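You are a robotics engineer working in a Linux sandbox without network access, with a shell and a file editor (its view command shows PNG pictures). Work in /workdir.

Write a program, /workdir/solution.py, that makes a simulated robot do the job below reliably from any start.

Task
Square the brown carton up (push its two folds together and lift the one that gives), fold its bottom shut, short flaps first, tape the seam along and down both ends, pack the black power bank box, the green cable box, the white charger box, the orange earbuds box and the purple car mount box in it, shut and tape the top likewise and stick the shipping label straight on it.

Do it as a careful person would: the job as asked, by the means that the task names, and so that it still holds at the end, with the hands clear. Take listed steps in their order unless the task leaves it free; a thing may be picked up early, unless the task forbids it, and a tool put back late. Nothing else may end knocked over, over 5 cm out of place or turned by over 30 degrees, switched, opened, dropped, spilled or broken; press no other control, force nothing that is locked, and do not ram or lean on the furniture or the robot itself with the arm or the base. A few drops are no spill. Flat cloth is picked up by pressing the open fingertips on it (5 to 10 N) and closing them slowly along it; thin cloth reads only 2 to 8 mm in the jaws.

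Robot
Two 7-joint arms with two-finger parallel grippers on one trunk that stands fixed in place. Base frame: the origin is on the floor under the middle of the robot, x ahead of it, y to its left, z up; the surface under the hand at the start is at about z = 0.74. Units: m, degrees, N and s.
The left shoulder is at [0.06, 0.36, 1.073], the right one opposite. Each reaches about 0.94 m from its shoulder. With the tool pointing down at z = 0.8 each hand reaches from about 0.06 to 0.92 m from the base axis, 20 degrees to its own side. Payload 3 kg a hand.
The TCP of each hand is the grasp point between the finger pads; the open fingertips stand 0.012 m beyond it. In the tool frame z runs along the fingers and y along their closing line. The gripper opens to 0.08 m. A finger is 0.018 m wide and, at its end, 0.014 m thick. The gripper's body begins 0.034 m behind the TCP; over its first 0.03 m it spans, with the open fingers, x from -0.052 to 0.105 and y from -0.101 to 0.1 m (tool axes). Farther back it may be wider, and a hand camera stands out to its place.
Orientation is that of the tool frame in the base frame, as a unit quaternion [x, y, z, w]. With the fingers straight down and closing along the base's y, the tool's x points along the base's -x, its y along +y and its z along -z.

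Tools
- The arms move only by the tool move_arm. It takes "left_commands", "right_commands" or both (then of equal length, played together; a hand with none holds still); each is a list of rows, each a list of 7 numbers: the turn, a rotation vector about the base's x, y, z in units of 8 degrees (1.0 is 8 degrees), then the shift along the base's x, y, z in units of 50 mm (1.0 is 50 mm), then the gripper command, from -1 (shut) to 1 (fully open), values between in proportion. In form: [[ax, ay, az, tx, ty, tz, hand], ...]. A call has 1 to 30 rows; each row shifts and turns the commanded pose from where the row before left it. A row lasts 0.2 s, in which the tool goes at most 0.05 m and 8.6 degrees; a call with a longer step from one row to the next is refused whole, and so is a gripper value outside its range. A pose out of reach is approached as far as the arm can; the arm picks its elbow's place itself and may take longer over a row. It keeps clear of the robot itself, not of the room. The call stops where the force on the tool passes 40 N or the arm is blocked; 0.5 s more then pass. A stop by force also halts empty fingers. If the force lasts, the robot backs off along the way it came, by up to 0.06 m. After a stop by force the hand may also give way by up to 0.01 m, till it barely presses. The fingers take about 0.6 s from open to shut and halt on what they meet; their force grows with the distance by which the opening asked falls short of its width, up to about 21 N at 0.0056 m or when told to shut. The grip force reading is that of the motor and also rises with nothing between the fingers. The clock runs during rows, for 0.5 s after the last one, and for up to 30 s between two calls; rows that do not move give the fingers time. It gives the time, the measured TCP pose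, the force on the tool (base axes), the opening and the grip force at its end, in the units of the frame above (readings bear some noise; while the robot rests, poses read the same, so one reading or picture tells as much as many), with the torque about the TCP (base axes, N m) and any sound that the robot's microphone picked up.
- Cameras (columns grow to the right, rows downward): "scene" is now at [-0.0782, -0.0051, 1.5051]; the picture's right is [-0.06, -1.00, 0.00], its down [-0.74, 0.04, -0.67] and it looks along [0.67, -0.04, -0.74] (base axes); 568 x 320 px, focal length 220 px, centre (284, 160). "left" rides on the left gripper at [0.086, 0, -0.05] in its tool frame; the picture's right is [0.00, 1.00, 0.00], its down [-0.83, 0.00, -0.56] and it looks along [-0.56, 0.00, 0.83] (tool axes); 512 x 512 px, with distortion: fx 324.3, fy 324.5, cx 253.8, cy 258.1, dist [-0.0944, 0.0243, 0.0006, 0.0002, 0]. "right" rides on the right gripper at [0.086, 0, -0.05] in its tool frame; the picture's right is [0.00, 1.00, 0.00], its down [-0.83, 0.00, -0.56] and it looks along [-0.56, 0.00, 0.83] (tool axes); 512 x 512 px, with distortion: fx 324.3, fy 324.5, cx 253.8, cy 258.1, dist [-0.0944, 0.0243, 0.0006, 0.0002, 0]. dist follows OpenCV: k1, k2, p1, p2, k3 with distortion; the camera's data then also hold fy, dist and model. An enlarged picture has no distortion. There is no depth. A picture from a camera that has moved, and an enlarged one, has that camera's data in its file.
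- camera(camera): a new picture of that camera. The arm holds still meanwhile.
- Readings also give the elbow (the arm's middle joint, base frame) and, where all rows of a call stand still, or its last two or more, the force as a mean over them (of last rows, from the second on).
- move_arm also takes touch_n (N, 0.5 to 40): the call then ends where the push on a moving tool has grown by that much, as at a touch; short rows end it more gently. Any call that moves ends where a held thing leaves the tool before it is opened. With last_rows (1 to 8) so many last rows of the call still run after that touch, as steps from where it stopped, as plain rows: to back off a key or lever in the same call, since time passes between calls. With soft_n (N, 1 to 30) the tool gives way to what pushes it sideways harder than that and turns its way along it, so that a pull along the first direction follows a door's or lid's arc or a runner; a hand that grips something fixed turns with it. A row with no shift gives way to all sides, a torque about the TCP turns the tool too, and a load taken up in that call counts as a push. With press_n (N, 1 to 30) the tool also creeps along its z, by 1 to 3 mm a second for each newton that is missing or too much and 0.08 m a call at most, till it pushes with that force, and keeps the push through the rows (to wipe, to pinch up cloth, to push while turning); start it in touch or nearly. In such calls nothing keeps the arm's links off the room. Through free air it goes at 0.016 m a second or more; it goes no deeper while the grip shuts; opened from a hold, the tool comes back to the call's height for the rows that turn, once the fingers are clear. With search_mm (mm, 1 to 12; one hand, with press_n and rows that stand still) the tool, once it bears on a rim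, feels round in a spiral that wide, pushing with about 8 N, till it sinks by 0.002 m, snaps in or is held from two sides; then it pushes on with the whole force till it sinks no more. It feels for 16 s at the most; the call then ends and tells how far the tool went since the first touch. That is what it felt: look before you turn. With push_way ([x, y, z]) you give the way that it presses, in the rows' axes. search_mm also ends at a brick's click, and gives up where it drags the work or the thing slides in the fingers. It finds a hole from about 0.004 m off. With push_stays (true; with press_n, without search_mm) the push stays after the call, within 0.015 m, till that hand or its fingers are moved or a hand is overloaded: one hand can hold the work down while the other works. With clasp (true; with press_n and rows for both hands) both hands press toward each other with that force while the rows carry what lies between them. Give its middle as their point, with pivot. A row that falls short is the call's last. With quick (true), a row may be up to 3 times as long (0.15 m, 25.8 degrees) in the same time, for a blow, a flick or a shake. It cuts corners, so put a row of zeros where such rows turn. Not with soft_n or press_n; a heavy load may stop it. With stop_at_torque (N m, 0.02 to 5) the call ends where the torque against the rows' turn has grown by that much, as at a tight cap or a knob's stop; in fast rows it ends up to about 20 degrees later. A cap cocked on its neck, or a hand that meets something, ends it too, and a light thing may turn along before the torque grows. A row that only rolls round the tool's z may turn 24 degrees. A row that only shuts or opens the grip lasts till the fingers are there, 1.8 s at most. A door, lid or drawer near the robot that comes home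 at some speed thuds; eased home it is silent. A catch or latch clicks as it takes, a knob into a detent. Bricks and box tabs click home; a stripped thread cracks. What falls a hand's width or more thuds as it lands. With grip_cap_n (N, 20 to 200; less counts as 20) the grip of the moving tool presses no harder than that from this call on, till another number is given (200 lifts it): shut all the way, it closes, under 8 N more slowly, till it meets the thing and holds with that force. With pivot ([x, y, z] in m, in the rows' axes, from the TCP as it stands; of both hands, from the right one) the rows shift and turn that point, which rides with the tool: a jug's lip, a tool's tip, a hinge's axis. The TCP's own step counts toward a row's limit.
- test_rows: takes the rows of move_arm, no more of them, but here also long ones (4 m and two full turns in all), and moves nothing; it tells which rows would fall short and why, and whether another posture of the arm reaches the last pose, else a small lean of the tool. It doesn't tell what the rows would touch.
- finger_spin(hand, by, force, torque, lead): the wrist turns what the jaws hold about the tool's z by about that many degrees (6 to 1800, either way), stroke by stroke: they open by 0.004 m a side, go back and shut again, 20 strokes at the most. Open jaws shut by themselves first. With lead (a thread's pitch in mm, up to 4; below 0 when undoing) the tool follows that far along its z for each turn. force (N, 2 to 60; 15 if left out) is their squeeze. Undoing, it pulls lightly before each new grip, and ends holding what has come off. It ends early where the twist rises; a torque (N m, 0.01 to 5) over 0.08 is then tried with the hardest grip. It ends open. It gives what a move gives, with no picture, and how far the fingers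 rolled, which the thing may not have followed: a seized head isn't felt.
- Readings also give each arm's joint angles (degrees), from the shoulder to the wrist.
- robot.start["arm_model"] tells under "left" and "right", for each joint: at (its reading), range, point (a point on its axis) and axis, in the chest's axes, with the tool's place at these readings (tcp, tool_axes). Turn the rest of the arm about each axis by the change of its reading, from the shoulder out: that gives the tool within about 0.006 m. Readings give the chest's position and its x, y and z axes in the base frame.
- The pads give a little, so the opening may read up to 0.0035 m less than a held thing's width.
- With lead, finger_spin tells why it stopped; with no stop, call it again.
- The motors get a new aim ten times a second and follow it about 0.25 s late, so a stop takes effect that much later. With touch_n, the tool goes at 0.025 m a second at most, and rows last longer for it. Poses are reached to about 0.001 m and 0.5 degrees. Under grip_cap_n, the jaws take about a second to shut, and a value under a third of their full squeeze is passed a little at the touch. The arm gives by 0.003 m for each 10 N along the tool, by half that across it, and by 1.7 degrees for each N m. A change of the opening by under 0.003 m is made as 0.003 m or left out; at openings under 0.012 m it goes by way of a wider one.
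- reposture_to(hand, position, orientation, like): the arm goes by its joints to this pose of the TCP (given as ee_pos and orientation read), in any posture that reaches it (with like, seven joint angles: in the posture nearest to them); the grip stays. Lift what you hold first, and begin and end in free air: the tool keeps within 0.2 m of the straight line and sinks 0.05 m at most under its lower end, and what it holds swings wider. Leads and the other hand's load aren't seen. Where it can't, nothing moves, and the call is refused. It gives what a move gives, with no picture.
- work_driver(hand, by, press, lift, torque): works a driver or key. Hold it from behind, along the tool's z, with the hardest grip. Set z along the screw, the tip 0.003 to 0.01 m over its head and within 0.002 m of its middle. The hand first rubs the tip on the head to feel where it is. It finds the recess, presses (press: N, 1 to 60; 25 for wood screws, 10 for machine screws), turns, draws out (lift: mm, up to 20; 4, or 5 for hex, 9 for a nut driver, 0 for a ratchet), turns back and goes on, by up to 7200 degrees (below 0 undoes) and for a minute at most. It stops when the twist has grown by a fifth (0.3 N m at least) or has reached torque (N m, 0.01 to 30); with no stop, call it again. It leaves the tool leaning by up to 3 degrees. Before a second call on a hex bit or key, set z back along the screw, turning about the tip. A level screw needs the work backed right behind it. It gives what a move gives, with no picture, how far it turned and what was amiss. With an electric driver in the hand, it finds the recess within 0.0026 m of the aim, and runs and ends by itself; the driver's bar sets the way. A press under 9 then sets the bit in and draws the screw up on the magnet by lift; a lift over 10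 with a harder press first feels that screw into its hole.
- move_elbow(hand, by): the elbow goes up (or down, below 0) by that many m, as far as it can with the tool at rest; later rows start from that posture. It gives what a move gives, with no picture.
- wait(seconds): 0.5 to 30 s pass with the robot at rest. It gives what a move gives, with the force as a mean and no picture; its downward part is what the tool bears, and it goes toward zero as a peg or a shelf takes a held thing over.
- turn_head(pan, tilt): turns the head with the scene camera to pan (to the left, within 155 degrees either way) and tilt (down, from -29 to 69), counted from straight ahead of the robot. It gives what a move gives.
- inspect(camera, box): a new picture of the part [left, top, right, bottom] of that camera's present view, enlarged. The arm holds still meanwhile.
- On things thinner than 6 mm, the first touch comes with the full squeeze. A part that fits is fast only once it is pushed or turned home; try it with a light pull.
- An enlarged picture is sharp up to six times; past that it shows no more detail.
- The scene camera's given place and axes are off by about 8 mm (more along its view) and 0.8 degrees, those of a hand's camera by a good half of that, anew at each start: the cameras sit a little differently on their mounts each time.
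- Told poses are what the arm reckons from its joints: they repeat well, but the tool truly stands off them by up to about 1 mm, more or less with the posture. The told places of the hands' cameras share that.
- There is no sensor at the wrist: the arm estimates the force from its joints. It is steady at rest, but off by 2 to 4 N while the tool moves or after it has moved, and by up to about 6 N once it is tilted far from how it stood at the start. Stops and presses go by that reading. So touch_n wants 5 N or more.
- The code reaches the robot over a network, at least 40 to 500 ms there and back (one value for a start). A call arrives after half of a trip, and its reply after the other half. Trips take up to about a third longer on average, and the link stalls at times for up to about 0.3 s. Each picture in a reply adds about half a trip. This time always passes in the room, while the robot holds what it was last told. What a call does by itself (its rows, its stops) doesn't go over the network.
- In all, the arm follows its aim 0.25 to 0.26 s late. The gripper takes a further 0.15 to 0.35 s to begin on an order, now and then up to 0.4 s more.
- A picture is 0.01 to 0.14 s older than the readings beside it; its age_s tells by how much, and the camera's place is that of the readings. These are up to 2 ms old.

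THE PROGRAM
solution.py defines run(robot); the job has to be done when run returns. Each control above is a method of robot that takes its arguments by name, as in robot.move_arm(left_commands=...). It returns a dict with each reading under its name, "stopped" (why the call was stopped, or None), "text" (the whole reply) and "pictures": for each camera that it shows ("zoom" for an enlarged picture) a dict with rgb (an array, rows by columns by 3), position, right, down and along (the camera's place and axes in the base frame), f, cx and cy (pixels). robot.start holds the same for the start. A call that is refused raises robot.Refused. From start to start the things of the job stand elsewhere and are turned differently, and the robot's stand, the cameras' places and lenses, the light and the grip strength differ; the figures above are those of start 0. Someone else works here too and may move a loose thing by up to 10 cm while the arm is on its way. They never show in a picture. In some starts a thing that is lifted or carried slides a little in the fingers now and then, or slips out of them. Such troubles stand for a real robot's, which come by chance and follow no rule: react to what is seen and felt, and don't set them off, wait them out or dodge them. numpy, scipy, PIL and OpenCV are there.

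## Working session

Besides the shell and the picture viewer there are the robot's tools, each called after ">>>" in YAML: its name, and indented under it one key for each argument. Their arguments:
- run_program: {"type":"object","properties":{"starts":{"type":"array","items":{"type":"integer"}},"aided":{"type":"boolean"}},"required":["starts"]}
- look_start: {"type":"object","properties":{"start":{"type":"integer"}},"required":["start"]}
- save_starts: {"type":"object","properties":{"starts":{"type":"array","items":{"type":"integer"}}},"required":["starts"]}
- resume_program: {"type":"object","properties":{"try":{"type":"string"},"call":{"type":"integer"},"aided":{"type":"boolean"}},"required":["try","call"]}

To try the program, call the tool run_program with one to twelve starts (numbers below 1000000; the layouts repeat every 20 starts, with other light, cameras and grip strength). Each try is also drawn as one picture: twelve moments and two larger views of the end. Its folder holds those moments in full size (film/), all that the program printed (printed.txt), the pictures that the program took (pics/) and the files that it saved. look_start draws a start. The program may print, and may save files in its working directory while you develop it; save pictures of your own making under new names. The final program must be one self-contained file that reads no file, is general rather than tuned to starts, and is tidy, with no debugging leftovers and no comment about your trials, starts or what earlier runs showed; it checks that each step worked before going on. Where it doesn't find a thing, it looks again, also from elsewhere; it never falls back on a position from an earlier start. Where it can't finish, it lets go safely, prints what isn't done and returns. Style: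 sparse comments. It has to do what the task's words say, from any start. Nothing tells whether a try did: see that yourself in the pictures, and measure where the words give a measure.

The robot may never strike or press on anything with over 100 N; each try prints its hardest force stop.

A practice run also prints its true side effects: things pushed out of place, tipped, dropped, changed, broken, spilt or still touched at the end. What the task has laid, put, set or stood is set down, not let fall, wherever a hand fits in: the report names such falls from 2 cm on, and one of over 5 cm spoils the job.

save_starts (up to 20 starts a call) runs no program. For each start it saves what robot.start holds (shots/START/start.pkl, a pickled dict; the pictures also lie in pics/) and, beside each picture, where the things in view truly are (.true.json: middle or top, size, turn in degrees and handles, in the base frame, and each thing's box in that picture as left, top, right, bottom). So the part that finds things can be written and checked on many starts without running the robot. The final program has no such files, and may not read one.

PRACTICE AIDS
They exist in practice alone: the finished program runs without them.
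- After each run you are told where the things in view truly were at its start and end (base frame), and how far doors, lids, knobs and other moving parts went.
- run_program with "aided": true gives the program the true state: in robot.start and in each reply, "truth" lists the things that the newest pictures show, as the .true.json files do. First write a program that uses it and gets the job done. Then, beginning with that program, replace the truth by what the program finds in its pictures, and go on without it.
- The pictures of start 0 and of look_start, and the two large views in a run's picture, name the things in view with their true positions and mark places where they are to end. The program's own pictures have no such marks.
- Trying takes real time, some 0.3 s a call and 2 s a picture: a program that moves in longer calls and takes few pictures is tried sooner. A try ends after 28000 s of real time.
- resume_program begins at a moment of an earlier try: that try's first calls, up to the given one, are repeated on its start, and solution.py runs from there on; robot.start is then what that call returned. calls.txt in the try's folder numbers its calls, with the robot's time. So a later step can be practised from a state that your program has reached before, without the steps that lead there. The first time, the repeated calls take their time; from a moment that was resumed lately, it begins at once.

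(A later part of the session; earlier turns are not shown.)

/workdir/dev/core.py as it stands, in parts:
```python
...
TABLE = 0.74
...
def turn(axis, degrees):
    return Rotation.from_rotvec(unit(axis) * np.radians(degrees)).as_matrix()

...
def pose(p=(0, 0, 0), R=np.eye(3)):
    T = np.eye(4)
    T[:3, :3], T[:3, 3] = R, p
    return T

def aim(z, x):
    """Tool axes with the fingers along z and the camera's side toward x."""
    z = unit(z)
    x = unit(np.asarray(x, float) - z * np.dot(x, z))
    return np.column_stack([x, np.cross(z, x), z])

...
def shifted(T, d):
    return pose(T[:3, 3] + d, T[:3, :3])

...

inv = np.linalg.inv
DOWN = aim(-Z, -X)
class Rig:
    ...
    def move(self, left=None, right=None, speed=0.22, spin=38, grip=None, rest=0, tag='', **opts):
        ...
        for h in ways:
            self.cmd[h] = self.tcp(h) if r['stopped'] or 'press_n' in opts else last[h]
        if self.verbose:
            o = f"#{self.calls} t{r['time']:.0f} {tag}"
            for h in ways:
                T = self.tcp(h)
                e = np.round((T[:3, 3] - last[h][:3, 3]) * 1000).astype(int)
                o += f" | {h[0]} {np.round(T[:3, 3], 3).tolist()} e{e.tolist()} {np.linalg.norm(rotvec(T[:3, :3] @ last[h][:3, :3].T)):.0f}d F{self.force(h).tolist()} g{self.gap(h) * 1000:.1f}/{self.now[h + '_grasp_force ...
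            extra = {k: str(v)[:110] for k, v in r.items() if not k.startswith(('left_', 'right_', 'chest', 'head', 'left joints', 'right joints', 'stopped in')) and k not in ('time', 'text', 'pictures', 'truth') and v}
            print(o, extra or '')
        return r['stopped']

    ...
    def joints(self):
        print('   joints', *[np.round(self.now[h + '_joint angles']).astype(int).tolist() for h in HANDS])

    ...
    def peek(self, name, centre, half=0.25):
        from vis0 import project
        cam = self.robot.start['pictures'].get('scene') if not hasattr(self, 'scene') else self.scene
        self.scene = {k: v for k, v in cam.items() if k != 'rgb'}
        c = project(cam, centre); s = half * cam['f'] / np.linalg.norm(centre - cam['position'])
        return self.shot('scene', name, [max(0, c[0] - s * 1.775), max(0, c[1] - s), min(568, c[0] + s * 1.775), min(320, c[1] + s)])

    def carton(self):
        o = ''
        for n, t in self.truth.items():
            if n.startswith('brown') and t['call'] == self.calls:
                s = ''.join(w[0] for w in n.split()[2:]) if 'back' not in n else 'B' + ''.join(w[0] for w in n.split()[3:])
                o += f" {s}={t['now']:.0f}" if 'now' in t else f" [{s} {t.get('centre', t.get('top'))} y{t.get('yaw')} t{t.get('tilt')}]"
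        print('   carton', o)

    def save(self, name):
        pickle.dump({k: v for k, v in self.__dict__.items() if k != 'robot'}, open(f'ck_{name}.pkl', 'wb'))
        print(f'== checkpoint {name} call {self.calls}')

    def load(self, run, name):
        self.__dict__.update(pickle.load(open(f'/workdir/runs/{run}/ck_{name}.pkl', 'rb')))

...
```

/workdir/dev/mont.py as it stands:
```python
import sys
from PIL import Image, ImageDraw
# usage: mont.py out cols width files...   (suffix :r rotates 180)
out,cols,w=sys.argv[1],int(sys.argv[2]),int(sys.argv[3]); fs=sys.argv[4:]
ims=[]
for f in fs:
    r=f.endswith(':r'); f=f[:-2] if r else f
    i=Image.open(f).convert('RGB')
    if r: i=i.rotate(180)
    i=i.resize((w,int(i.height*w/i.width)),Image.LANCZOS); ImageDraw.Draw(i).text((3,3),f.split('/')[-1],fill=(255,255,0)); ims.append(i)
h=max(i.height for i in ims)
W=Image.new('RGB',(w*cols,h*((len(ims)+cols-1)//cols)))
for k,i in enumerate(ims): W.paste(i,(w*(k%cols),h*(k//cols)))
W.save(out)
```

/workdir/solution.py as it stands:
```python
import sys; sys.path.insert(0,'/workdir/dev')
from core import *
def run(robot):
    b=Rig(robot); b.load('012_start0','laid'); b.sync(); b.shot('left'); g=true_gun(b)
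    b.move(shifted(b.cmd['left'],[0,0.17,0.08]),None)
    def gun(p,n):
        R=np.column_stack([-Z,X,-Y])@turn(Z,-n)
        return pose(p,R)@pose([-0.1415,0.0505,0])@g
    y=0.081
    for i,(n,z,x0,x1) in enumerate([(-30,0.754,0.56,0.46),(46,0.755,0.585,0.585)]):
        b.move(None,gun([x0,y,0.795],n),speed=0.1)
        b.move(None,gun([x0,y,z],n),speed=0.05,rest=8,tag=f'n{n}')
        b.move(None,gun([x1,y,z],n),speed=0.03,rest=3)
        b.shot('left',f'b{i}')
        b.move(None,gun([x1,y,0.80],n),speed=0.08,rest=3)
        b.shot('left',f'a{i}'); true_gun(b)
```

View /workdir/tmp/m.png

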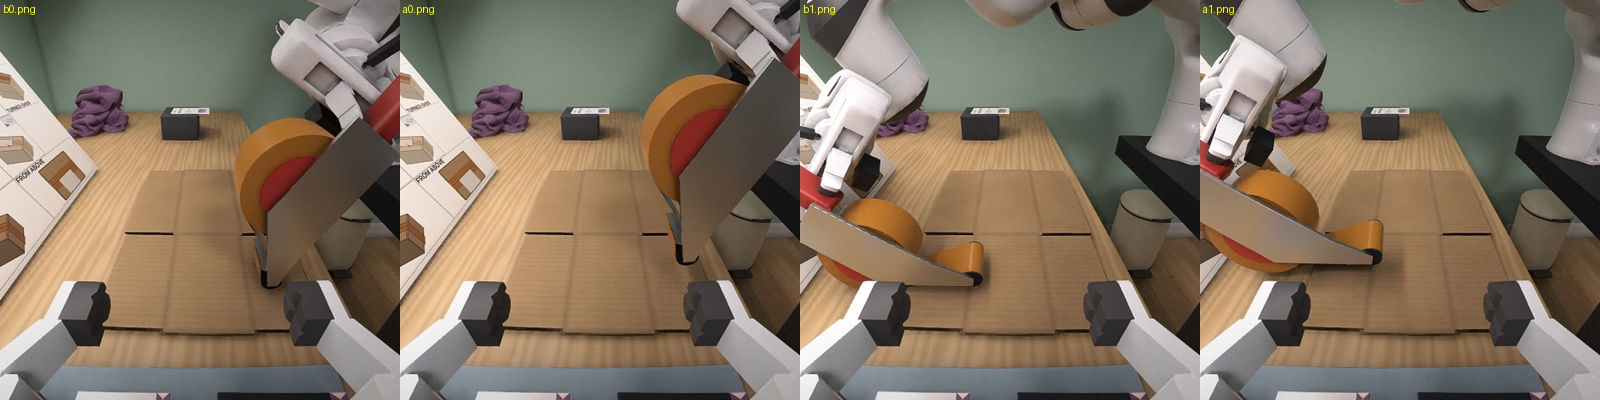

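```bash
cd /workdir; cat runs/007_start0/solution.py; cat runs/008_start0/solution.py; cat runs/008_start0/printed.txt | cut -c1-260
```

```text
import sys; sys.path.insert(0,'/workdir/dev')
from core import *
def run(robot):
    b=Rig(robot)
    t=b.truth['brown carton']
    C=pose([t['centre'][0],t['centre'][1],TABLE],turn(Z,t['yaw']+90))
    L=lambda y,z,tilt=0: C@pose([0,y,z+0.012],turn(X,-tilt)@aim(-Z,Y))
    R=lambda y,z,tilt=0: C@pose([0,y,z+0.012],turn(X,tilt)@aim(-Z,-Y))
    b.move(L(0.13,0.12),R(-0.28,0.12),grip=dict(left=0.04,right=0.04)); b.joints()
    b.move(L(0.128,0.002),R(-0.278,0.002,-4),speed=0.1,rest=2)
    b.peek('a0',C[:3,3],0.35)
    b.move(L(0.119,0.002),speed=0.02)
    b.move(None,R(-0.26,0.002,-4),speed=0.02,touch_n=6)
    y0=at(inv(C),b.tcp('right')[:3,3])[1]; print('y0',y0)
    b.save('sq0')
    for th in [5,10,20,30,45]:
        a=np.radians(th)
        b.move(None,R(y0+0.152*(1-np.cos(a))+0.001,0.002+0.15*(np.sin(a)-0.035)-0.0001*th,-4),speed=0.05,rest=2)
        if th in(10,45): b.peek(f'a{th}',C[:3,3],0.35); b.carton()
    b.save('sq45')
    b.move(None,shifted(b.cmd['right'],[0,-0.06,0]),speed=0.05,rest=2)
    b.peek('b',C[:3,3],0.35); b.carton()
import sys; sys.path.insert(0,'/workdir/dev')
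from core import *
def run(robot):
    b=Rig(robot); b.load('007_start0','sq0')
    C=pose([0.542,0.046,TABLE],turn(Z,-1))
    sd,cd=lambda a:np.sin(np.radians(a)),lambda a:np.cos(np.radians(a))
    def hands(th,ps,fl=None):
        B=np.array([0,-0.108,0.0])
        Lf=B+0.218*np.array([0,cd(ps),sd(ps)])+[0,0,0.004]; Rf=B+0.149*np.array([0,-cd(th-ps),sd(th-ps)])+[0,0,0.003]
        fl=max(0,th-ps-36) if fl is None else fl; fr=max(0,ps-33)
        return (C@pose(Lf,turn(X,-fl)@aim(-Z,Y))@pose([0.009,0,-0.009]), C@pose(Rf,turn(X,fr)@aim(-Z,-Y))@pose([0.009,0,-0.006]))
    def run_(ths,**k):
        H=[hands(t,max(0,(t-28)*50/94)) for t in ths]
        b.move([h[0] for h in H],[h[1] for h in H],speed=0.06,rest=2,tag=str(ths[-1]),**k)
    run_([4,8,12,16,20]); run_([25,30,35,40]); run_([45,50,55,60]); b.peek('a60',C[:3,3]+[0,0,.08],0.2); b.carton()
    run_([66,72,78,84,90]); b.peek('a90',C[:3,3]+[0,0,.08],0.2); b.carton()
    b.save('sq90')
    run_([98,106,114,122]); b.peek('a122',C[:3,3]+[0,0,.08],0.2); b.carton()
    b.save('sq122')
    for th,ps in [(110,45),(100,38),(92,30),(90,20)]:
        l,r=hands(th,ps); b.move(l,r,speed=0.06,rest=2,tag=str(th))
    b.peek('b',C[:3,3]+[0,0,.08],0.2); b.carton()
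    b.move(shifted(l,[0,0.05,0.01]),shifted(r,[0,-0.05,0]),speed=0.03,rest=2)
    b.peek('c',C[:3,3]+[0,0,.08],0.2); b.carton()
    b.save('sqd')
#6 t11 20 | l [0.544, 0.17, 0.754] e[0, 5, 0] 0d F[0.4, 5.4, 3.5] g40.0/1 | r [0.538, -0.214, 0.8] e[0, -3, 0] 1d F[-0.3, -8.1, -0.4] g40.0/0 
#7 t13 40 | l [0.544, 0.177, 0.773] e[0, 13, -4] 1d F[2.6, 22.1, -2.0] g40.0/0 | r [0.538, -0.205, 0.832] e[0, -10, 0] 1d F[-1.7, -24.1, 2.1] g40.0/0 
#8 t15 60 | l [0.544, 0.161, 0.816] e[0, 4, 1] 0d F[-0.1, 4.5, 0.8] g40.0/0 | r [0.539, -0.182, 0.852] e[1, -2, 1] 0d F[-0.5, -6.7, 1.9] g40.0/0 
   carton  [ [0.541, 0.045, 0.774] y-91.0 t17] [i [0.496, 0.023, 0.847] y-91.0 tNone] Bw=120 Bbf=-0 Btf=-0 lbf=0 lw=60 ltf=0 rw=60 rbf=-0
#10 t17 90 | l [0.544, 0.136, 0.869] e[1, 3, 1] 0d F[2.0, 4.4, 2.9] g40.0/0 | r [0.539, -0.153, 0.875] e[1, -1, 1] 0d F[0.3, -4.6, 0.7] g40.0/0 
   carton  [ [0.541, 0.031, 0.801] y-91.0 t33] [i [0.496, -0.01, 0.866] y-91.0 tNone] Bw=89 Bbf=-0 Btf=-0 lbf=0 lw=91 ltf=0 rw=91 rbf=-0
== checkpoint sq90 call 11
#12 t20 122 | l [0.543, 0.092, 0.914] e[0, 2, 1] 0d F[1.7, 0.2, 0.1] g40.0/0 | r [0.54, -0.119, 0.888] e[0, 0, 0] 0d F[-0.8, -1.8, -1.0] g40.0/0 
   carton  [ [0.541, 0.008, 0.825] y-90.0 t50] [i [0.495, -0.05, 0.875] y-90.0 tNone] Bw=56 Bbf=-0 Btf=-0 lbf=0 lw=124 ltf=0 rw=124 rbf=-0
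== checkpoint sq122 call 13
#14 t22 110 | l [0.543, 0.107, 0.902] e[0, 2, 1] 0d F[3.1, 0.4, 1.5] g40.0/0 | r [0.539, -0.135, 0.882] e[0, 0, 0] 0d F[-0.4, -0.3, -0.6] g40.0/0 
#15 t24 100 | l [0.543, 0.124, 0.883] e[0, 2, 0] 0d F[1.0, 0.2, 0.2] g40.0/0 | r [0.54, -0.142, 0.88] e[1, 0, 1] 0d F[-0.2, -0.6, -0.6] g40.0/0 
#16 t25 92 | l [0.543, 0.141, 0.857] e[0, 2, 0] 0d F[2.1, -0.4, 0.1] g40.0/0 | r [0.539, -0.141, 0.88] e[1, 0, 0] 0d F[0.1, -1.1, -0.6] g40.0/0 
#17 t27 90 | l [0.544, 0.157, 0.821] e[0, 2, 0] 0d F[2.0, 1.1, 0.4] g40.0/0 | r [0.54, -0.122, 0.889] e[0, 0, 0] 0d F[0.8, -1.2, -0.4] g40.0/0 
   carton  [ [0.541, 0.04, 0.779] y-91.0 t20] [i [0.496, 0.014, 0.851] y-91.0 tNone] Bw=88 Bbf=-0 Btf=-0 lbf=0 lw=92 ltf=0 rw=92 rbf=-0
#19 t30  | l [0.545, 0.208, 0.832] e[1, 2, 1] 0d F[0.7, -1.4, 0.6] g40.0/0 | r [0.54, -0.172, 0.889] e[0, 0, 0] 0d F[-0.8, 0.7, -0.6] g40.0/0 
   carton  [ [0.541, 0.057, 0.742] y-91.0 t0] [i [0.497, 0.058, 0.819] y-91.0 tNone] Bw=116 lbf=0 lw=64 ltf=0 rw=64 rbf=-0 rtf=-0
== checkpoint sqd call 20
```

```bash
cd /workdir; cat > solution.py <<'E'
import sys; sys.path.insert(0,'/workdir/dev')
from core import *
def run(robot):
    b=Rig(robot); b.load('008_start0','sq90')
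    C=pose([0.542,0.046,TABLE],turn(Z,-1))
    sd,cd=lambda a:np.sin(np.radians(a)),lambda a:np.cos(np.radians(a))
    def hands(th,ps):
        B=np.array([0,-0.108,0.0]); w=np.array([0,-cd(th-ps),sd(th-ps)])
        up=np.interp(th,[90,130],[0,0.008])
        Lf=B+0.218*np.array([0,cd(ps),sd(ps)])+[0,0,0.004]+up*w; Rf=B+0.149*w+[0,0,0.003]
        fl=max(0,th-ps-36); fr=max(0,ps-33)
        return (C@pose(Lf,turn(X,-fl)@aim(-Z,Y))@pose([0.009,0,-0.009]), C@pose(Rf,turn(X,fr)@aim(-Z,-Y))@pose([0.009,0,-0.006]))
    def run_(ths,rest=2,**k):
        H=[hands(t,max(0,(t-28)*50/94)) for t in ths]
        b.move([h[0] for h in H],[h[1] for h in H],speed=0.06,rest=rest,tag=str(ths[-1]),**k)
    run_([98,106,114,122,130,136]); b.peek('a136',C[:3,3]+[0,0,.12],0.2); b.carton()
    run_([142,148],rest=10); b.peek('a148',C[:3,3]+[0,0,.12],0.2); b.carton(); b.joints()
    b.save('sq148')
    run_([140,130,120,110,100]); b.peek('a100',C[:3,3]+[0,0,.12],0.2); b.carton()
    for th,ps in [(96,28),(94,14),(92,2)]:
        l,r=hands(th,ps); b.move(l,r,speed=0.06,rest=2,tag=str(th))
    b.peek('b',C[:3,3]+[0,0,.08],0.2); b.carton()
    b.move(shifted(l,[0,0.04,0.02]),shifted(r,[0,-0.05,0]),speed=0.03,rest=2)
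    b.peek('c',C[:3,3]+[0,0,.08],0.2); b.carton()
    b.save('sqd')
E
```

```text
(no output)
```

>>> resume_program:
  try: "008_start0"
  call: 11
  aided: true

```text
start 0: the program ran to its end; ended at 33 s after 12 calls; force stops 5, the hardest at 59 N; side effects: order carton right is still touched; goods mat is still touched; picture: runs/017_start0/film.png
truly, at the start (base frame, m): brown carton middle [0.542, 0.046, 0.742], turned -91.0 degrees; black power bank box middle [0.491, 0.25, 0.762], turned -92.0 degrees; brown carton inside top [0.497, 0.046, 0.818], turned -91.0 degrees; green cable box middle [0.576, 0.361, 0.76], turned -92.0 degrees; white charger box middle [0.609, 0.251, 0.765], turned -90.0 degrees; orange earbuds box middle [0.691, 0.361, 0.763], turned -90.0 degrees; purple car mount box middle [0.706, 0.251, 0.765], turned -88.0 degrees; shipping label middle [0.578, -0.502, 0.815], turned -92.0 degrees; picking mat middle [0.591, 0.306, 0.744], turned -90.0 degrees; brown carton back wall middle [0.538, -0.104, 0.751], turned to 178.0 degrees (shut 90.0, open 0.0); brown carton back bottom flap middle [0.45, -0.103, 0.751], turned to 0.0 degrees (shut 90.0, open 0.0); brown carton back top flap middle [0.627, -0.106, 0.751], turned to 0.0 degrees (shut 90.0, open 0.0); brown carton left bottom flap middle [0.457, 0.082, 0.748], turned to 0.0 degrees (shut 90.0, open 0.0); brown carton front bottom flap middle [0.453, 0.047, 0.742], turned to 0.0 degrees (shut 90.0, open 0.0); brown carton left wall middle [0.542, 0.081, 0.748], turned to 2.0 degrees (shut 90.0, open 0.0); brown carton front top flap middle [0.63, 0.044, 0.742], turned to 0.0 degrees (shut 90.0, open 0.0)
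truly, at the end (base frame, m): brown carton middle [0.544, 0.043, 0.742], turned -91.0 degrees; black power bank box middle [0.493, 0.282, 0.776], turned -128.0 degrees; green cable box middle [0.576, 0.363, 0.76], turned -92.0 degrees; white charger box middle [0.609, 0.253, 0.765], turned -90.0 degrees; orange earbuds box middle [0.691, 0.363, 0.763], turned -90.0 degrees; purple car mount box middle [0.706, 0.253, 0.765], turned -88.0 degrees; shipping label middle [0.578, -0.502, 0.815], turned -92.0 degrees; brown carton left wall middle [0.546, 0.135, 0.817], turned to 75.2 degrees (shut 90.0, open 0.0); brown carton right wall middle [0.542, -0.088, 0.816], turned to 75.2 degrees (shut 90.0, open 0.0); brown carton left bottom flap middle [0.461, 0.137, 0.817], turned to 0.0 degrees (shut 90.0, open 0.0); brown carton left top flap middle [0.631, 0.134, 0.817], turned to 0.0 degrees (shut 90.0, open 0.0); brown carton back wall middle [0.543, 0.005, 0.891], turned to 104.8 degrees (shut 90.0, open 0.0); brown carton right bottom flap middle [0.457, -0.087, 0.816], turned to -0.0 degrees (shut 90.0, open 0.0); brown carton right top flap middle [0.627, -0.09, 0.816], turned to -0.0 degrees (shut 90.0, open 0.0); picking mat middle [0.591, 0.308, 0.744], turned -90.0 degrees; brown carton back bottom flap middle [0.455, 0.006, 0.891], turned to 0.0 degrees (shut 90.0, open 0.0)
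truly, parts that move: brown carton back wall turns from 90 (shut) to 0 (open) degrees: 178 at the start, 45 to 178 on the way, 104.8 at the end; brown carton back bottom flap turns from 90 (shut) to 0 (open) degrees: 0 at the start, 0 to 0 on the way, 0 at the end; brown carton back top flap turns from 90 (shut) to 0 (open) degrees: 0 at the start, 0 to 0 on the way, 0 at the end; brown carton left bottom flap turns from 90 (shut) to 0 (open) degrees: 0 at the start, 0 to 0 on the way, 0 at the end; brown carton front bottom flap turns from 90 (shut) to 0 (open) degrees: 0 at the start, 0 to 0 on the way, 0 at the end; brown carton left wall turns from 90 (shut) to 0 (open) degrees: 2 at the start, 2 to 135 on the way, 75.2 at the end; brown carton front top flap turns from 90 (shut) to 0 (open) degrees: 0 at the start, 0 to 0 on the way, -0 at the end; brown carton left top flap turns from 90 (shut) to 0 (open) degrees: 0 at the start, 0 to 0 on the way, 0 at the end
None] Bw=45 Bbf=-0 lbf=0 lw=135 ltf=0 rw=135 rbf=-0 rtf=-0
#14 t22 148 | l [0.547, 0.07, 0.944] e[5, 24, -3] 3d F[0.2, 0.4, 1.5] g40.0/0 | r [0.542, -0.105, 0.889] e[2, -17, -3] 4d F[-1.1, -1.7, -1.9] g40.0/0 {'stopped': 'stopped in row 3 (left hand): the force on the tool passed its limit at 40 N (the readings are from after the ', 'stops so far': '1, the hardest at 40 N'}
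   carton  [ [0.544, 0.01, 0.841] y-91.0 t66] [i [0.499, -0.059, 0.873] y-91.0 tNone] Bw=45 Bbf=-0 lbf=0 lw=135 ltf=0 rw=135 rbf=-0 rtf=-0
   joints [-31, 19, 57, 131, 54, 32, -115] [1, 15, 24, 134, 43, 27, -102]
== checkpoint sq148 call 15
#16 t24 100 | l [0.545, 0.095, 0.927] e[2, -25, 42] 11d F[1.9, 1.1, 2.5] g40.3/0 | r [0.538, -0.118, 0.888] e[-1, 24, 9] 11d F[0.2, -1.4, 0.4] g40.0/0 {'stopped': 'stopped in row 7 (left hand): the force on the tool passed its limit at 40 N (the readings are from after the ', 'stops so far': '2, the hardest at 40 N'}
   carton  [ [0.542, 0.019, 0.832] y-91.0 t56] [i [0.496, -0.043, 0.875] y-91.0 tNone] Bw=58 Bbf=-0 lbf=0 lw=122 ltf=0 rw=122 rbf=-0 rtf=-0
#18 t27 96 | l [0.546, 0.148, 0.854] e[3, 5, 4] 1d F[2.6, 15.3, 8.9] g40.3/1 | r [0.54, -0.128, 0.892] e[2, -1, 5] 1d F[-0.2, -4.8, 9.6] g40.0/0 {'stops so far': '2, the hardest at 40 N'}
#19 t29 94 | l [0.546, 0.165, 0.804] e[2, 3, 6] 2d F[-1.0, -1.1, 11.1] g40.0/0 | r [0.542, -0.101, 0.903] e[2, -4, 7] 1d F[-1.6, -0.1, 2.6] g40.3/0 {'stopped': 'stopped in row 6 (left hand): the force on the tool passed its limit at 40 N (the readings are from after the ', 'stops so far': '3, the hardest at 40 N'}
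#20 t30 92 | l [0.547, 0.168, 0.801] e[3, -1, 51] 14d F[1.5, -0.7, 0.8] g40.0/0 | r [0.543, -0.093, 0.904] e[3, -22, 6] 1d F[-0.9, 0.6, 6.9] g40.8/2 {'stopped': 'stopped in row 3 (left hand): the force on the tool passed its limit at 59 N (the readings are from after the ', 'stops so far': '4, the hardest at 59 N'}
   carton  [ [0.544, 0.042, 0.742] y-91.0 t0] [i [0.5, 0.042, 0.819] y-91.0 tNone] Bw=96 Bbf=0 Btf=0 lbf=-0 lw=84 ltf=-0 rw=84 rbf=-0
#22 t33  | l [0.545, 0.19, 0.788] e[1, -18, 18] 5d F[-0.9, -2.0, 1.9] g40.0/0 | r [0.541, -0.114, 0.901] e[1, 7, 3] 0d F[0.2, 1.6, -0.1] g40.0/0 {'stopped': 'stopped in row 9 (left hand): the force on the tool passed its limit at 50 N (the readings are from after the ', 'stops so far': '5, the hardest at 59 N'}
   carton  [ [0.544, 0.043, 0.742] y-91.0 t0] [i [0.499, 0.043, 0.819] y-91.0 tNone] Bw=105 Bbf=0 lbf=0 lw=75 ltf=0 rw=75 rbf=-0
== checkpoint sqd call 23
```

```bash
cd /workdir; python dev/mont.py tmp/m.png 2 640 runs/017_start0/{a136,a148,a100,b}.png
```

```text
(no output)
```

View /workdir/tmp/m.png

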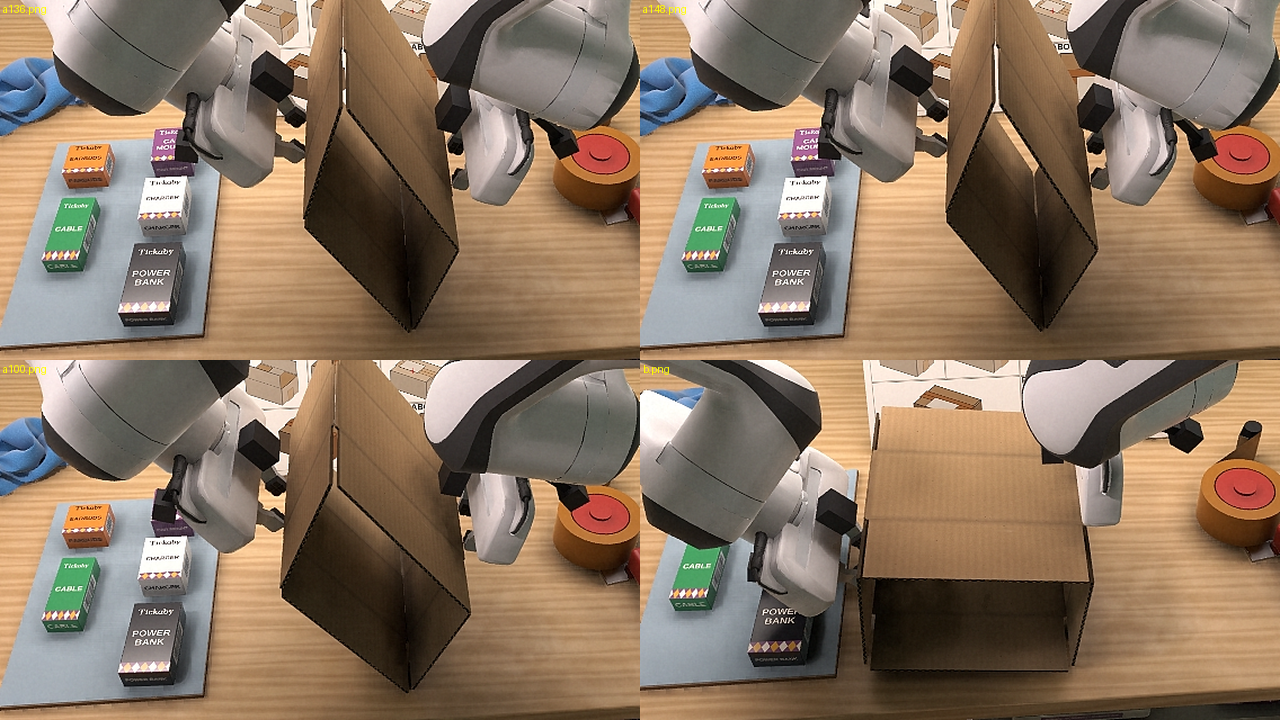

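```bash
cd /workdir
python - <<'E'
import re
s=open('/workdir/dev/core.py').read()
s=s.replace("""extra = {k: str(v)[:110] for k, v in r.items() if not k.startswith(('left_', 'right_', 'chest', 'head', 'left joints', 'right joints', 'stopped in'))""","""extra = {k: str(v)[:90] for k, v in r.items() if not k.startswith(('left_', 'right_', 'chest', 'head', 'left joints', 'right joints', 'stopped in', 'stops so'))""")
s=s.replace("inv = np.linalg.inv","sind, cosd = (lambda a: np.sin(np.radians(a))), (lambda a: np.cos(np.radians(a)))\ninv = np.linalg.inv")
open('/workdir/dev/core.py','w').write(s)
E
cat > solution.py <<'E'
import sys; sys.path.insert(0,'/workdir/dev')
from core import *
def run(robot):
    b=Rig(robot); b.load('008_start0','sq90')
    def hands(th,ps,s):
        C=pose([0.542,0.046+0.127*s,TABLE],turn(Z,-1+s))
        B=np.array([0,-0.108,0.0]); w=np.array([0,-cosd(th-ps),sind(th-ps)])
        Lf=B+0.218*np.array([0,cosd(ps),sind(ps)])+[0,0,0.004]; Rf=B+0.149*w+[0,0,0.003]
        fl=max(0,th-ps-38); fr=max(0,ps-36)
        return (C@pose(Lf,turn(X,-fl)@aim(-Z,Y))@pose([0.009,0,-0.009]), C@pose(Rf,turn(X,fr)@aim(-Z,-Y))@pose([0.009,0,-0.006]))
    def run_(ws,rest=2,**k):
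        H=[hands(*w) for w in ws]
        b.move([h[0] for h in H],[h[1] for h in H],speed=0.07,rest=rest,tag=str(ws[-1]),**k)
    c=np.array([0.54,0,0.85])
    run_([(98,38,.1),(106,43,.2),(114,48,.3),(122,53,.4),(130,57,.5),(134,60,.5)],rest=20); b.peek('a',c,0.2); b.carton()
    b.save('sq135')
    run_([(125,63,.6),(115,67,.7),(105,71,.85),(96,74,1)]); b.peek('b',c,0.2); b.carton()
    run_([(88,76,1)]); b.peek('c',c,0.2); b.carton()
    l,r=b.cmd['left'],b.cmd['right']
    b.move(shifted(l,[0,0.05,0.0]),shifted(r,[0,-0.03,0.0]),speed=0.03,rest=2)
    b.peek('d',c,0.2); b.carton(); b.joints()
    b.save('sqd')
E
```

```text
(no output)
```

>>> resume_program:
  try: "008_start0"
  call: 11
  aided: true

```text
start 0: the program ran to its end; ended at 34 s after 9 calls; force stops 0; side effects: none; picture: runs/018_start0/film.png
truly, at the start (base frame, m): brown carton middle [0.542, 0.046, 0.742], turned -91.0 degrees; black power bank box middle [0.491, 0.25, 0.762], turned -92.0 degrees; brown carton inside top [0.497, 0.046, 0.818], turned -91.0 degrees; green cable box middle [0.576, 0.361, 0.76], turned -92.0 degrees; white charger box middle [0.609, 0.251, 0.765], turned -90.0 degrees; orange earbuds box middle [0.691, 0.361, 0.763], turned -90.0 degrees; purple car mount box middle [0.706, 0.251, 0.765], turned -88.0 degrees; shipping label middle [0.578, -0.502, 0.815], turned -92.0 degrees; picking mat middle [0.591, 0.306, 0.744], turned -90.0 degrees; brown carton back wall middle [0.538, -0.104, 0.751], turned to 178.0 degrees (shut 90.0, open 0.0); brown carton back bottom flap middle [0.45, -0.103, 0.751], turned to 0.0 degrees (shut 90.0, open 0.0); brown carton back top flap middle [0.627, -0.106, 0.751], turned to 0.0 degrees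 (shut 90.0, open 0.0); brown carton left bottom flap middle [0.457, 0.082, 0.748], turned to 0.0 degrees (shut 90.0, open 0.0); brown carton front bottom flap middle [0.453, 0.047, 0.742], turned to 0.0 degrees (shut 90.0, open 0.0); brown carton left wall middle [0.542, 0.081, 0.748], turned to 2.0 degrees (shut 90.0, open 0.0); brown carton front top flap middle [0.63, 0.044, 0.742], turned to 0.0 degrees (shut 90.0, open 0.0)
truly, at the end (base frame, m): brown carton middle [0.542, 0.098, 0.845], turned -90.0 degrees; black power bank box middle [0.491, 0.25, 0.762], turned -92.0 degrees; green cable box middle [0.576, 0.361, 0.76], turned -92.0 degrees; white charger box middle [0.609, 0.251, 0.765], turned -90.0 degrees; orange earbuds box middle [0.691, 0.361, 0.763], turned -90.0 degrees; purple car mount box middle [0.706, 0.251, 0.765], turned -88.0 degrees; shipping label middle [0.578, -0.502, 0.815], turned -92.0 degrees; brown carton back wall middle [0.542, -0.056, 0.847], turned to 111.7 degrees (shut 90.0, open 0.0); brown carton right wall middle [0.542, -0.02, 0.742], turned to 68.3 degrees (shut 90.0, open 0.0); brown carton left wall middle [0.542, 0.062, 0.95], turned to 68.3 degrees (shut 90.0, open 0.0); brown carton back bottom flap middle [0.453, -0.056, 0.847], turned to -0.0 degrees (shut 90.0, open 0.0); brown carton back top flap middle [0.631, -0.056, 0.847], turned to -0.0 degrees (shut 90.0, open 0.0); brown carton right bottom flap middle [0.457, -0.02, 0.742], turned to -0.0 degrees (shut 90.0, open 0.0); brown carton right top flap middle [0.627, -0.019, 0.742], turned to -0.0 degrees (shut 90.0, open 0.0); brown carton left top flap middle [0.627, 0.062, 0.95], turned to 0.0 degrees (shut 90.0, open 0.0); brown carton left bottom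 flap middle [0.457, 0.062, 0.95], turned to 0.0 degrees (shut 90.0, open 0.0)
truly, parts that move: brown carton back wall turns from 90 (shut) to 0 (open) degrees: 178 at the start, 45 to 178 on the way, 111.7 at the end; brown carton back bottom flap turns from 90 (shut) to 0 (open) degrees: 0 at the start, 0 to 0 on the way, -0 at the end; brown carton back top flap turns from 90 (shut) to 0 (open) degrees: 0 at the start, 0 to 0 on the way, -0 at the end; brown carton left bottom flap turns from 90 (shut) to 0 (open) degrees: 0 at the start, 0 to 0 on the way, 0 at the end; brown carton front bottom flap turns from 90 (shut) to 0 (open) degrees: 0 at the start, 0 to 0 on the way, 0 at the end; brown carton left wall turns from 90 (shut) to 0 (open) degrees: 2 at the start, 2 to 135 on the way, 68.3 at the end; brown carton front top flap turns from 90 (shut) to 0 (open) degrees: 0 at the start, 0 to 0 on the way, -0 at the end; brown carton right wall turns from 90 (shut) to 0 (open) degrees: 91.3 at the start, 68.3 to 135 on the way, 68.3 at the end
#13 t25 (134, 60, 0.5) | l [0.543, 0.127, 0.936] e[1, 4, 1] 0d F[0.3, 2.8, 3.7] g40.0/0 | r [0.541, -0.052, 0.887] e[1, -2, -1] 1d F[-0.8, -6.5, -1.4] g40.0/0 
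   carton  [ [0.541, 0.058, 0.836] y-91.0 t60] Bw=45 Bbf=-0 Btf=-0 lbf=0 lw=135 ltf=0 rw=135 rbf=-0 rtf=-0
== checkpoint sq135 call 14
#15 t28 (96, 74, 1) | l [0.543, 0.136, 0.963] e[1, 2, 0] 0d F[0.7, -0.4, 0.4] g40.0/0 | r [0.542, -0.084, 0.797] e[0, 0, -1] 0d F[0.8, -0.6, -0.8] g40.0/0 
   carton  [ [0.542, 0.093, 0.846] y-90.0 t71] [i [0.497, 0.02, 0.871] y-90.0 tNone] Bw=82 Btf=-0 lbf=0 lw=98 ltf=0 rw=98 rbf=-0 rtf=-0
#17 t30 (88, 76, 1) | l [0.542, 0.129, 0.966] e[0, 2, 1] 0d F[2.3, -0.1, 3.7] g40.0/0 | r [0.542, -0.092, 0.772] e[0, 0, -1] 0d F[0.5, -1.9, -0.2] g40.0/0 
   carton  [ [0.542, 0.09, 0.848] y-90.0 t73] [i [0.497, 0.016, 0.87] y-90.0 tNone] Bw=90 lbf=0 lw=90 ftf=-0 ltf=0 rw=90 rbf=-0 rtf=-0
#19 t33  | l [0.543, 0.179, 0.964] e[1, 2, 0] 0d F[1.5, -1.4, 2.2] g40.0/0 | r [0.542, -0.121, 0.772] e[-1, 1, 0] 0d F[-0.1, 0.0, -0.5] g40.0/0 
   carton  [ [0.542, 0.098, 0.845] y-90.0 t68] [i [0.497, 0.026, 0.873] y-90.0 tNone] Bw=112 Bbf=-0 Btf=-0 lw=68 ltf=0 rw=68 rbf=-0 rtf=-0
   joints [-14, 3, 35, 132, -2, 45, -68] [-17, 39, 38, 128, 59, 19, -134]
== checkpoint sqd call 20
```

```bash
cd /workdir; python dev/mont.py tmp/m.png 2 560 runs/018_start0/{a,b,c,d}.png
```

```text
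(no output)
```

View /workdir/tmp/m.png

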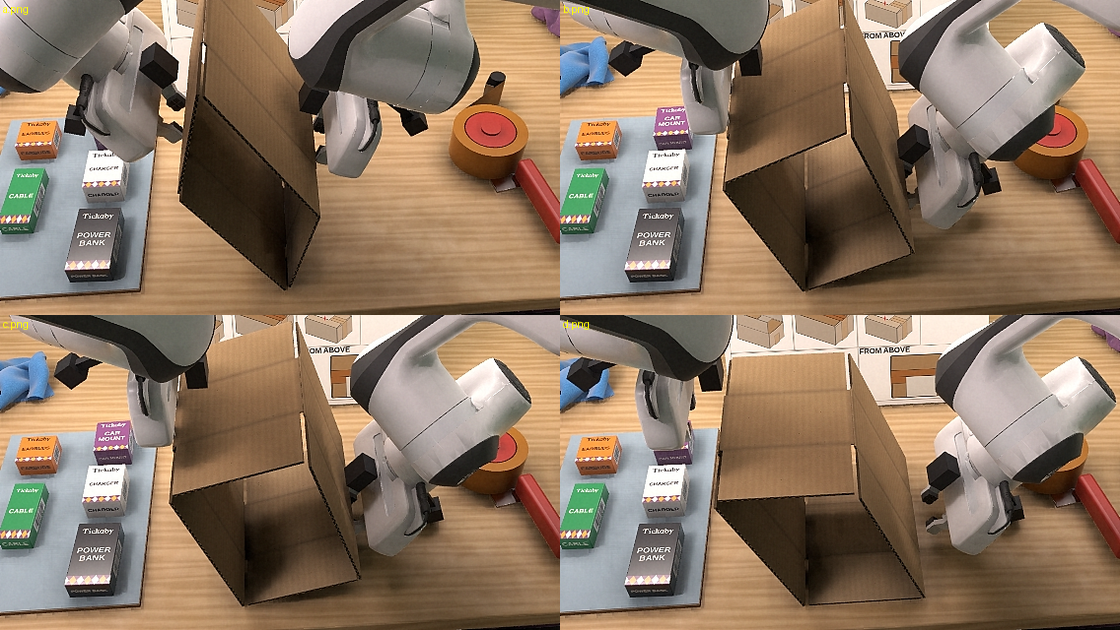

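```bash
cd /workdir; cat > solution.py <<'E'
import sys; sys.path.insert(0,'/workdir/dev')
from core import *
def run(robot):
    b=Rig(robot); b.load('018_start0','sqd')
    c=np.array([0.54,0,0.87])
    def hand(side,p,out,pitch=35):
        m=np.array([-sind(45),0,cosd(45)])
        z=-(side*Y*cosd(pitch)+m*sind(pitch))
        return pose(np.array(p)+side*Y*(0.0787+out),aim(z,-m))@pose([0.009,0,-0.012])
    def both(K,ol,orr):
        return K@hand(1,[0,0,0.035],ol),K@hand(-1,[0,0,0.025],orr)
    K=pose([0.542,-0.015,TABLE+0.114])
    l,r=both(K,0.10,0.04)
    b.move([shifted(b.cmd['left'],[0,0.03,0]),l],[shifted(b.cmd['right'],[0,-0.01,0.1]),r]); b.joints()
    b.peek('a',c,0.2); b.carton()
    b.move(*both(K,0.004,0.004),speed=0.05,rest=2)
    b.move(*both(K,-0.003,-0.003),speed=0.02,rest=3)
    b.peek('b',c,0.2); b.carton()
    W=[both(pose([0.542,-0.015,TABLE+0.114*cosd(a)+0.127*sind(a)+0.015],turn(Y,a)),-0.003,-0.003) for a in np.arange(0,91,7.5)]
    b.move([w[0] for w in W[:7]],[w[1] for w in W[:7]],speed=0.1,rest=2); b.peek('c',c,0.2); b.carton()
    b.move([w[0] for w in W[7:]],[w[1] for w in W[7:]],speed=0.1,rest=2); b.peek('d',c,0.2); b.carton(); b.joints()
    K=pose([0.542,-0.015,TABLE+0.127],turn(Y,90))
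    b.move(*both(K,-0.003,-0.003),speed=0.03,rest=3)
    b.move(*both(K,0.04,0.04),speed=0.04,rest=3); b.peek('e',c,0.2); b.carton()
    b.save('stood')
E
```

```text
(no output)
```

>>> resume_program:
  try: "018_start0"
  call: 20
  aided: true

```text
start 0: the program ran to its end; ended at 53 s after 12 calls; force stops 0; side effects: none; picture: runs/019_start0/film.png
truly, at the start (base frame, m): brown carton middle [0.542, 0.046, 0.742], turned -91.0 degrees; black power bank box middle [0.491, 0.25, 0.762], turned -92.0 degrees; brown carton inside top [0.497, 0.046, 0.818], turned -91.0 degrees; green cable box middle [0.576, 0.361, 0.76], turned -92.0 degrees; white charger box middle [0.609, 0.251, 0.765], turned -90.0 degrees; orange earbuds box middle [0.691, 0.361, 0.763], turned -90.0 degrees; purple car mount box middle [0.706, 0.251, 0.765], turned -88.0 degrees; shipping label middle [0.578, -0.502, 0.815], turned -92.0 degrees; picking mat middle [0.591, 0.306, 0.744], turned -90.0 degrees; brown carton back wall middle [0.538, -0.104, 0.751], turned to 178.0 degrees (shut 90.0, open 0.0); brown carton back bottom flap middle [0.45, -0.103, 0.751], turned to 0.0 degrees (shut 90.0, open 0.0); brown carton back top flap middle [0.627, -0.106, 0.751], turned to 0.0 degrees (shut 90.0, open 0.0); brown carton left bottom flap middle [0.457, 0.082, 0.748], turned to 0.0 degrees (shut 90.0, open 0.0); brown carton front bottom flap middle [0.453, 0.047, 0.742], turned to 0.0 degrees (shut 90.0, open 0.0); brown carton left wall middle [0.542, 0.081, 0.748], turned to 2.0 degrees (shut 90.0, open 0.0); brown carton front top flap middle [0.63, 0.044, 0.742], turned to 0.0 degrees (shut 90.0, open 0.0)
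truly, at the end (base frame, m): brown carton middle [0.54, 0.066, 0.853], turned -90.0 degrees; black power bank box middle [0.491, 0.25, 0.762], turned -92.0 degrees; brown carton inside top [0.496, -0.01, 0.856], turned -90.0 degrees; green cable box middle [0.576, 0.361, 0.76], turned -92.0 degrees; white charger box middle [0.609, 0.251, 0.765], turned -90.0 degrees; orange earbuds box middle [0.691, 0.361, 0.763], turned -90.0 degrees; purple car mount box middle [0.706, 0.251, 0.765], turned -88.0 degrees; shipping label middle [0.578, -0.502, 0.815], turned -92.0 degrees; brown carton back wall middle [0.54, -0.087, 0.854], turned to 91.8 degrees (shut 90.0, open 0.0); brown carton front top flap middle [0.629, 0.066, 0.853], turned to -0.0 degrees (shut 90.0, open 0.0); brown carton back top flap middle [0.629, -0.087, 0.854], turned to -0.0 degrees (shut 90.0, open 0.0); brown carton back bottom flap middle [0.452, -0.087, 0.854], turned to -0.0 degrees (shut 90.0, open 0.0); brown carton front bottom flap middle [0.451, 0.066, 0.853], turned to -0.0 degrees (shut 90.0, open 0.0); brown carton left wall middle [0.54, -0.007, 0.965], turned to 88.2 degrees (shut 90.0, open 0.0); brown carton left top flap middle [0.625, -0.007, 0.965], turned to 0.0 degrees (shut 90.0, open 0.0); brown carton right wall middle [0.54, -0.014, 0.742], turned to 88.2 degrees (shut 90.0, open 0.0)
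truly, parts that move: brown carton back wall turns from 90 (shut) to 0 (open) degrees: 178 at the start, 45 to 178 on the way, 91.8 at the end; brown carton back bottom flap turns from 90 (shut) to 0 (open) degrees: 0 at the start, 0 to 0 on the way, -0 at the end; brown carton back top flap turns from 90 (shut) to 0 (open) degrees: 0 at the start, 0 to 0 on the way, -0 at the end; brown carton left bottom flap turns from 90 (shut) to 0 (open) degrees: 0 at the start, 0 to 0 on the way, 0 at the end; brown carton front bottom flap turns from 90 (shut) to 0 (open) degrees: 0 at the start, 0 to 0 on the way, -0 at the end; brown carton left wall turns from 90 (shut) to 0 (open) degrees: 2 at the start, 2 to 135 on the way, 88.2 at the end; brown carton front top flap turns from 90 (shut) to 0 (open) degrees: 0 at the start, 0 to 0 on the way, -0 at the end; brown carton right wall turns from 90 (shut) to 0 (open) degrees: 91.3 at the start, 68.3 to 135 on the way, 88.2 at the end
#21 t37  | l [0.542, 0.181, 0.889] e[0, 2, 0] 0d F[1.6, -1.6, 2.0] g40.0/0 | r [0.542, -0.148, 0.878] e[0, 0, 0] 0d F[0.4, 1.4, 1.0] g40.0/0 
   joints [-22, 15, 30, 142, 110, 48, -208] [7, 16, 6, 141, 117, 52, -209]
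   carton  [ [0.542, 0.098, 0.845] y-90.0 t68] [i [0.497, 0.026, 0.873] y-90.0 tNone] Bw=112 Bbf=-0 Btf=-0 lbf=0 fbf=-0 lw=68 ftf=-0 ltf=0
#23 t40  | l [0.543, 0.085, 0.889] e[0, 2, 0] 0d F[1.1, 0.1, 0.5] g40.0/0 | r [0.542, -0.112, 0.879] e[0, 1, 0] 0d F[-1.5, -0.5, 0.9] g40.0/0 
#24 t42  | l [0.543, 0.081, 0.889] e[0, 5, 0] 0d F[2.6, 4.6, 2.5] g40.0/0 | r [0.542, -0.107, 0.878] e[-1, -2, 0] 0d F[-1.5, -6.0, 0.7] g40.0/0 
   carton  [ [0.545, 0.063, 0.853] y-92.0 t88] [i [0.498, -0.013, 0.856] y-92.0 tNone] Bw=92 Bbf=-0 Btf=-0 lbf=0 fbf=-0 lw=88 ftf=-0 ltf=0 rw=88
#26 t45  | l [0.566, 0.08, 0.95] e[-1, 4, 0] 0d F[0.9, 1.9, 3.2] g40.0/0 | r [0.559, -0.108, 0.942] e[0, -2, -1] 0d F[-1.4, -4.7, -0.6] g40.0/0 
   carton  [ [0.543, 0.062, 0.853] y-90.0 t89] [i [0.498, -0.015, 0.855] y-90.0 tNone] Bw=91 Bbf=-0 Btf=-0 lbf=0 fbf=-0 lw=89 ftf=-0 ltf=0
#28 t48  | l [0.577, 0.08, 0.882] e[0, 4, 0] 0d F[2.0, 2.0, 0.9] g40.0/0 | r [0.567, -0.108, 0.881] e[1, -2, -1] 0d F[-0.4, -4.2, -0.3] g40.0/0 
   carton  [ [0.541, 0.063, 0.853] y-89.0 t90] [i [0.496, -0.014, 0.854] y-89.0 tNone] Bw=90 Bbf=-0 Btf=-0 lbf=0 fbf=-0 lw=90 ftf=-0 ltf=0
   joints [8, 36, 4, 107, 62, 78, -92] [11, 34, -2, 109, 63, 81, -94]
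#30 t50  | l [0.577, 0.08, 0.866] e[0, 4, 0] 0d F[0.8, 2.8, 0.5] g40.0/0 | r [0.566, -0.108, 0.866] e[0, -2, -1] 0d F[-0.6, -3.6, 0.5] g40.0/0 
#31 t52  | l [0.577, 0.121, 0.867] e[0, 2, 0] 0d F[0.4, -2.6, 2.0] g40.0/0 | r [0.566, -0.148, 0.866] e[0, 1, 0] 0d F[-0.1, 1.1, 0.0] g40.0/0 
   carton  [ [0.54, 0.066, 0.853] y-90.0 t88] [i [0.496, -0.01, 0.856] y-90.0 tNone] Bw=92 Bbf=-0 Btf=-0 fbf=-0 lw=88 ftf=-0 ltf=0 rw=88
== checkpoint stood call 32
```

```bash
cd /workdir; python dev/mont.py tmp/m.png 3 500 runs/019_start0/{a,b,c,d,e}.png
```

```text
(no output)
```

View /workdir/tmp/m.png

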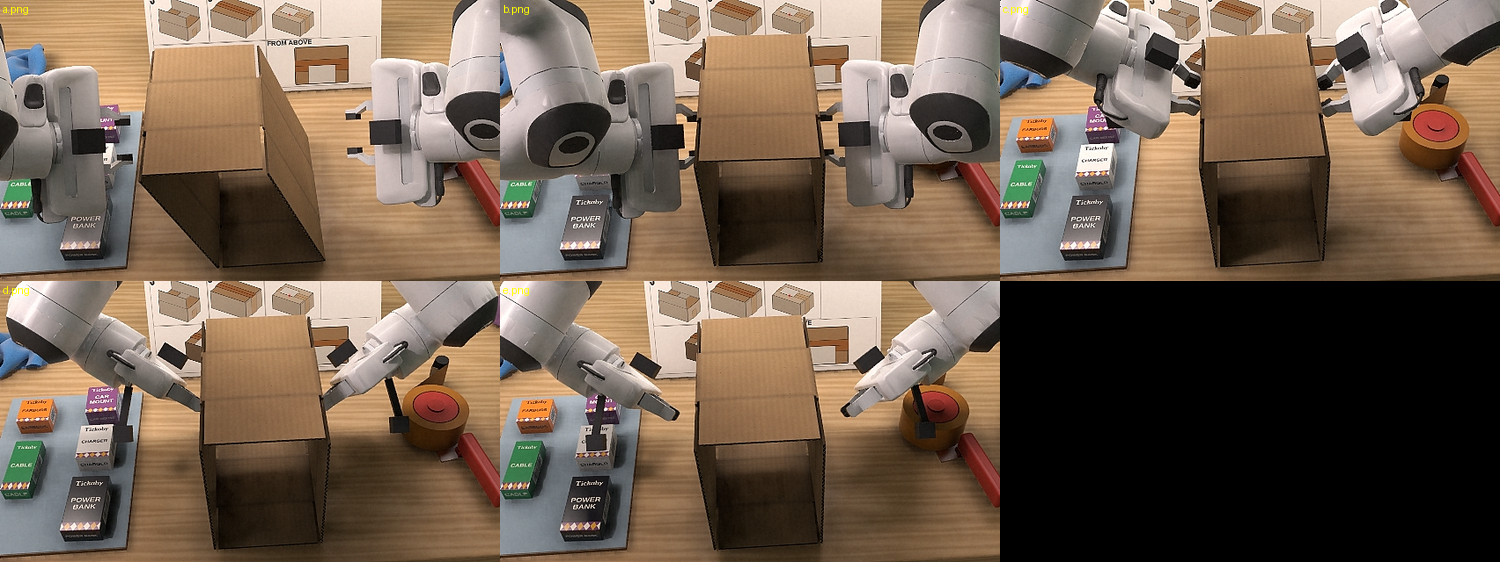

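```bash
cd /workdir; cat > solution.py <<'E'
import sys; sys.path.insert(0,'/workdir/dev')
from core import *
def run(robot):
    b=Rig(robot); b.load('019_start0','stood')
    c=np.array([0.54,0,0.87])
    def hand(side,p,out,pitch,a):
        m=np.array([-sind(a),0,cosd(a)])
        z=-(side*Y*cosd(pitch)+m*sind(pitch))
        return pose(np.array(p)+side*Y*(0.0787+out),aim(z,-m))@pose([0.009*np.sign(pitch),0,-0.012])
    for pitch in (35,0):
        def both(z,o):
            K=pose([0.542,-0.012,TABLE+0.114+z])
            return K@hand(1,[0,0,0.04],o,pitch,0),K@hand(-1,[0,0,0.04],o,pitch,0)
        b.move(*both(0,0.02),speed=0.1,rest=3,tag='free')
        for o in (-0.003,-0.007):
            b.move(*both(0,o),speed=0.03,rest=3,tag=f'p{pitch} o{o}')
            b.move(*both(0.03,o),speed=0.03,rest=4)
            b.peek('a',c,0.2); b.carton()
            b.move(*both(0,o),speed=0.03,rest=1)
        b.move(*both(0,0.02),speed=0.05,rest=1)
E
```

```text
(no output)
```

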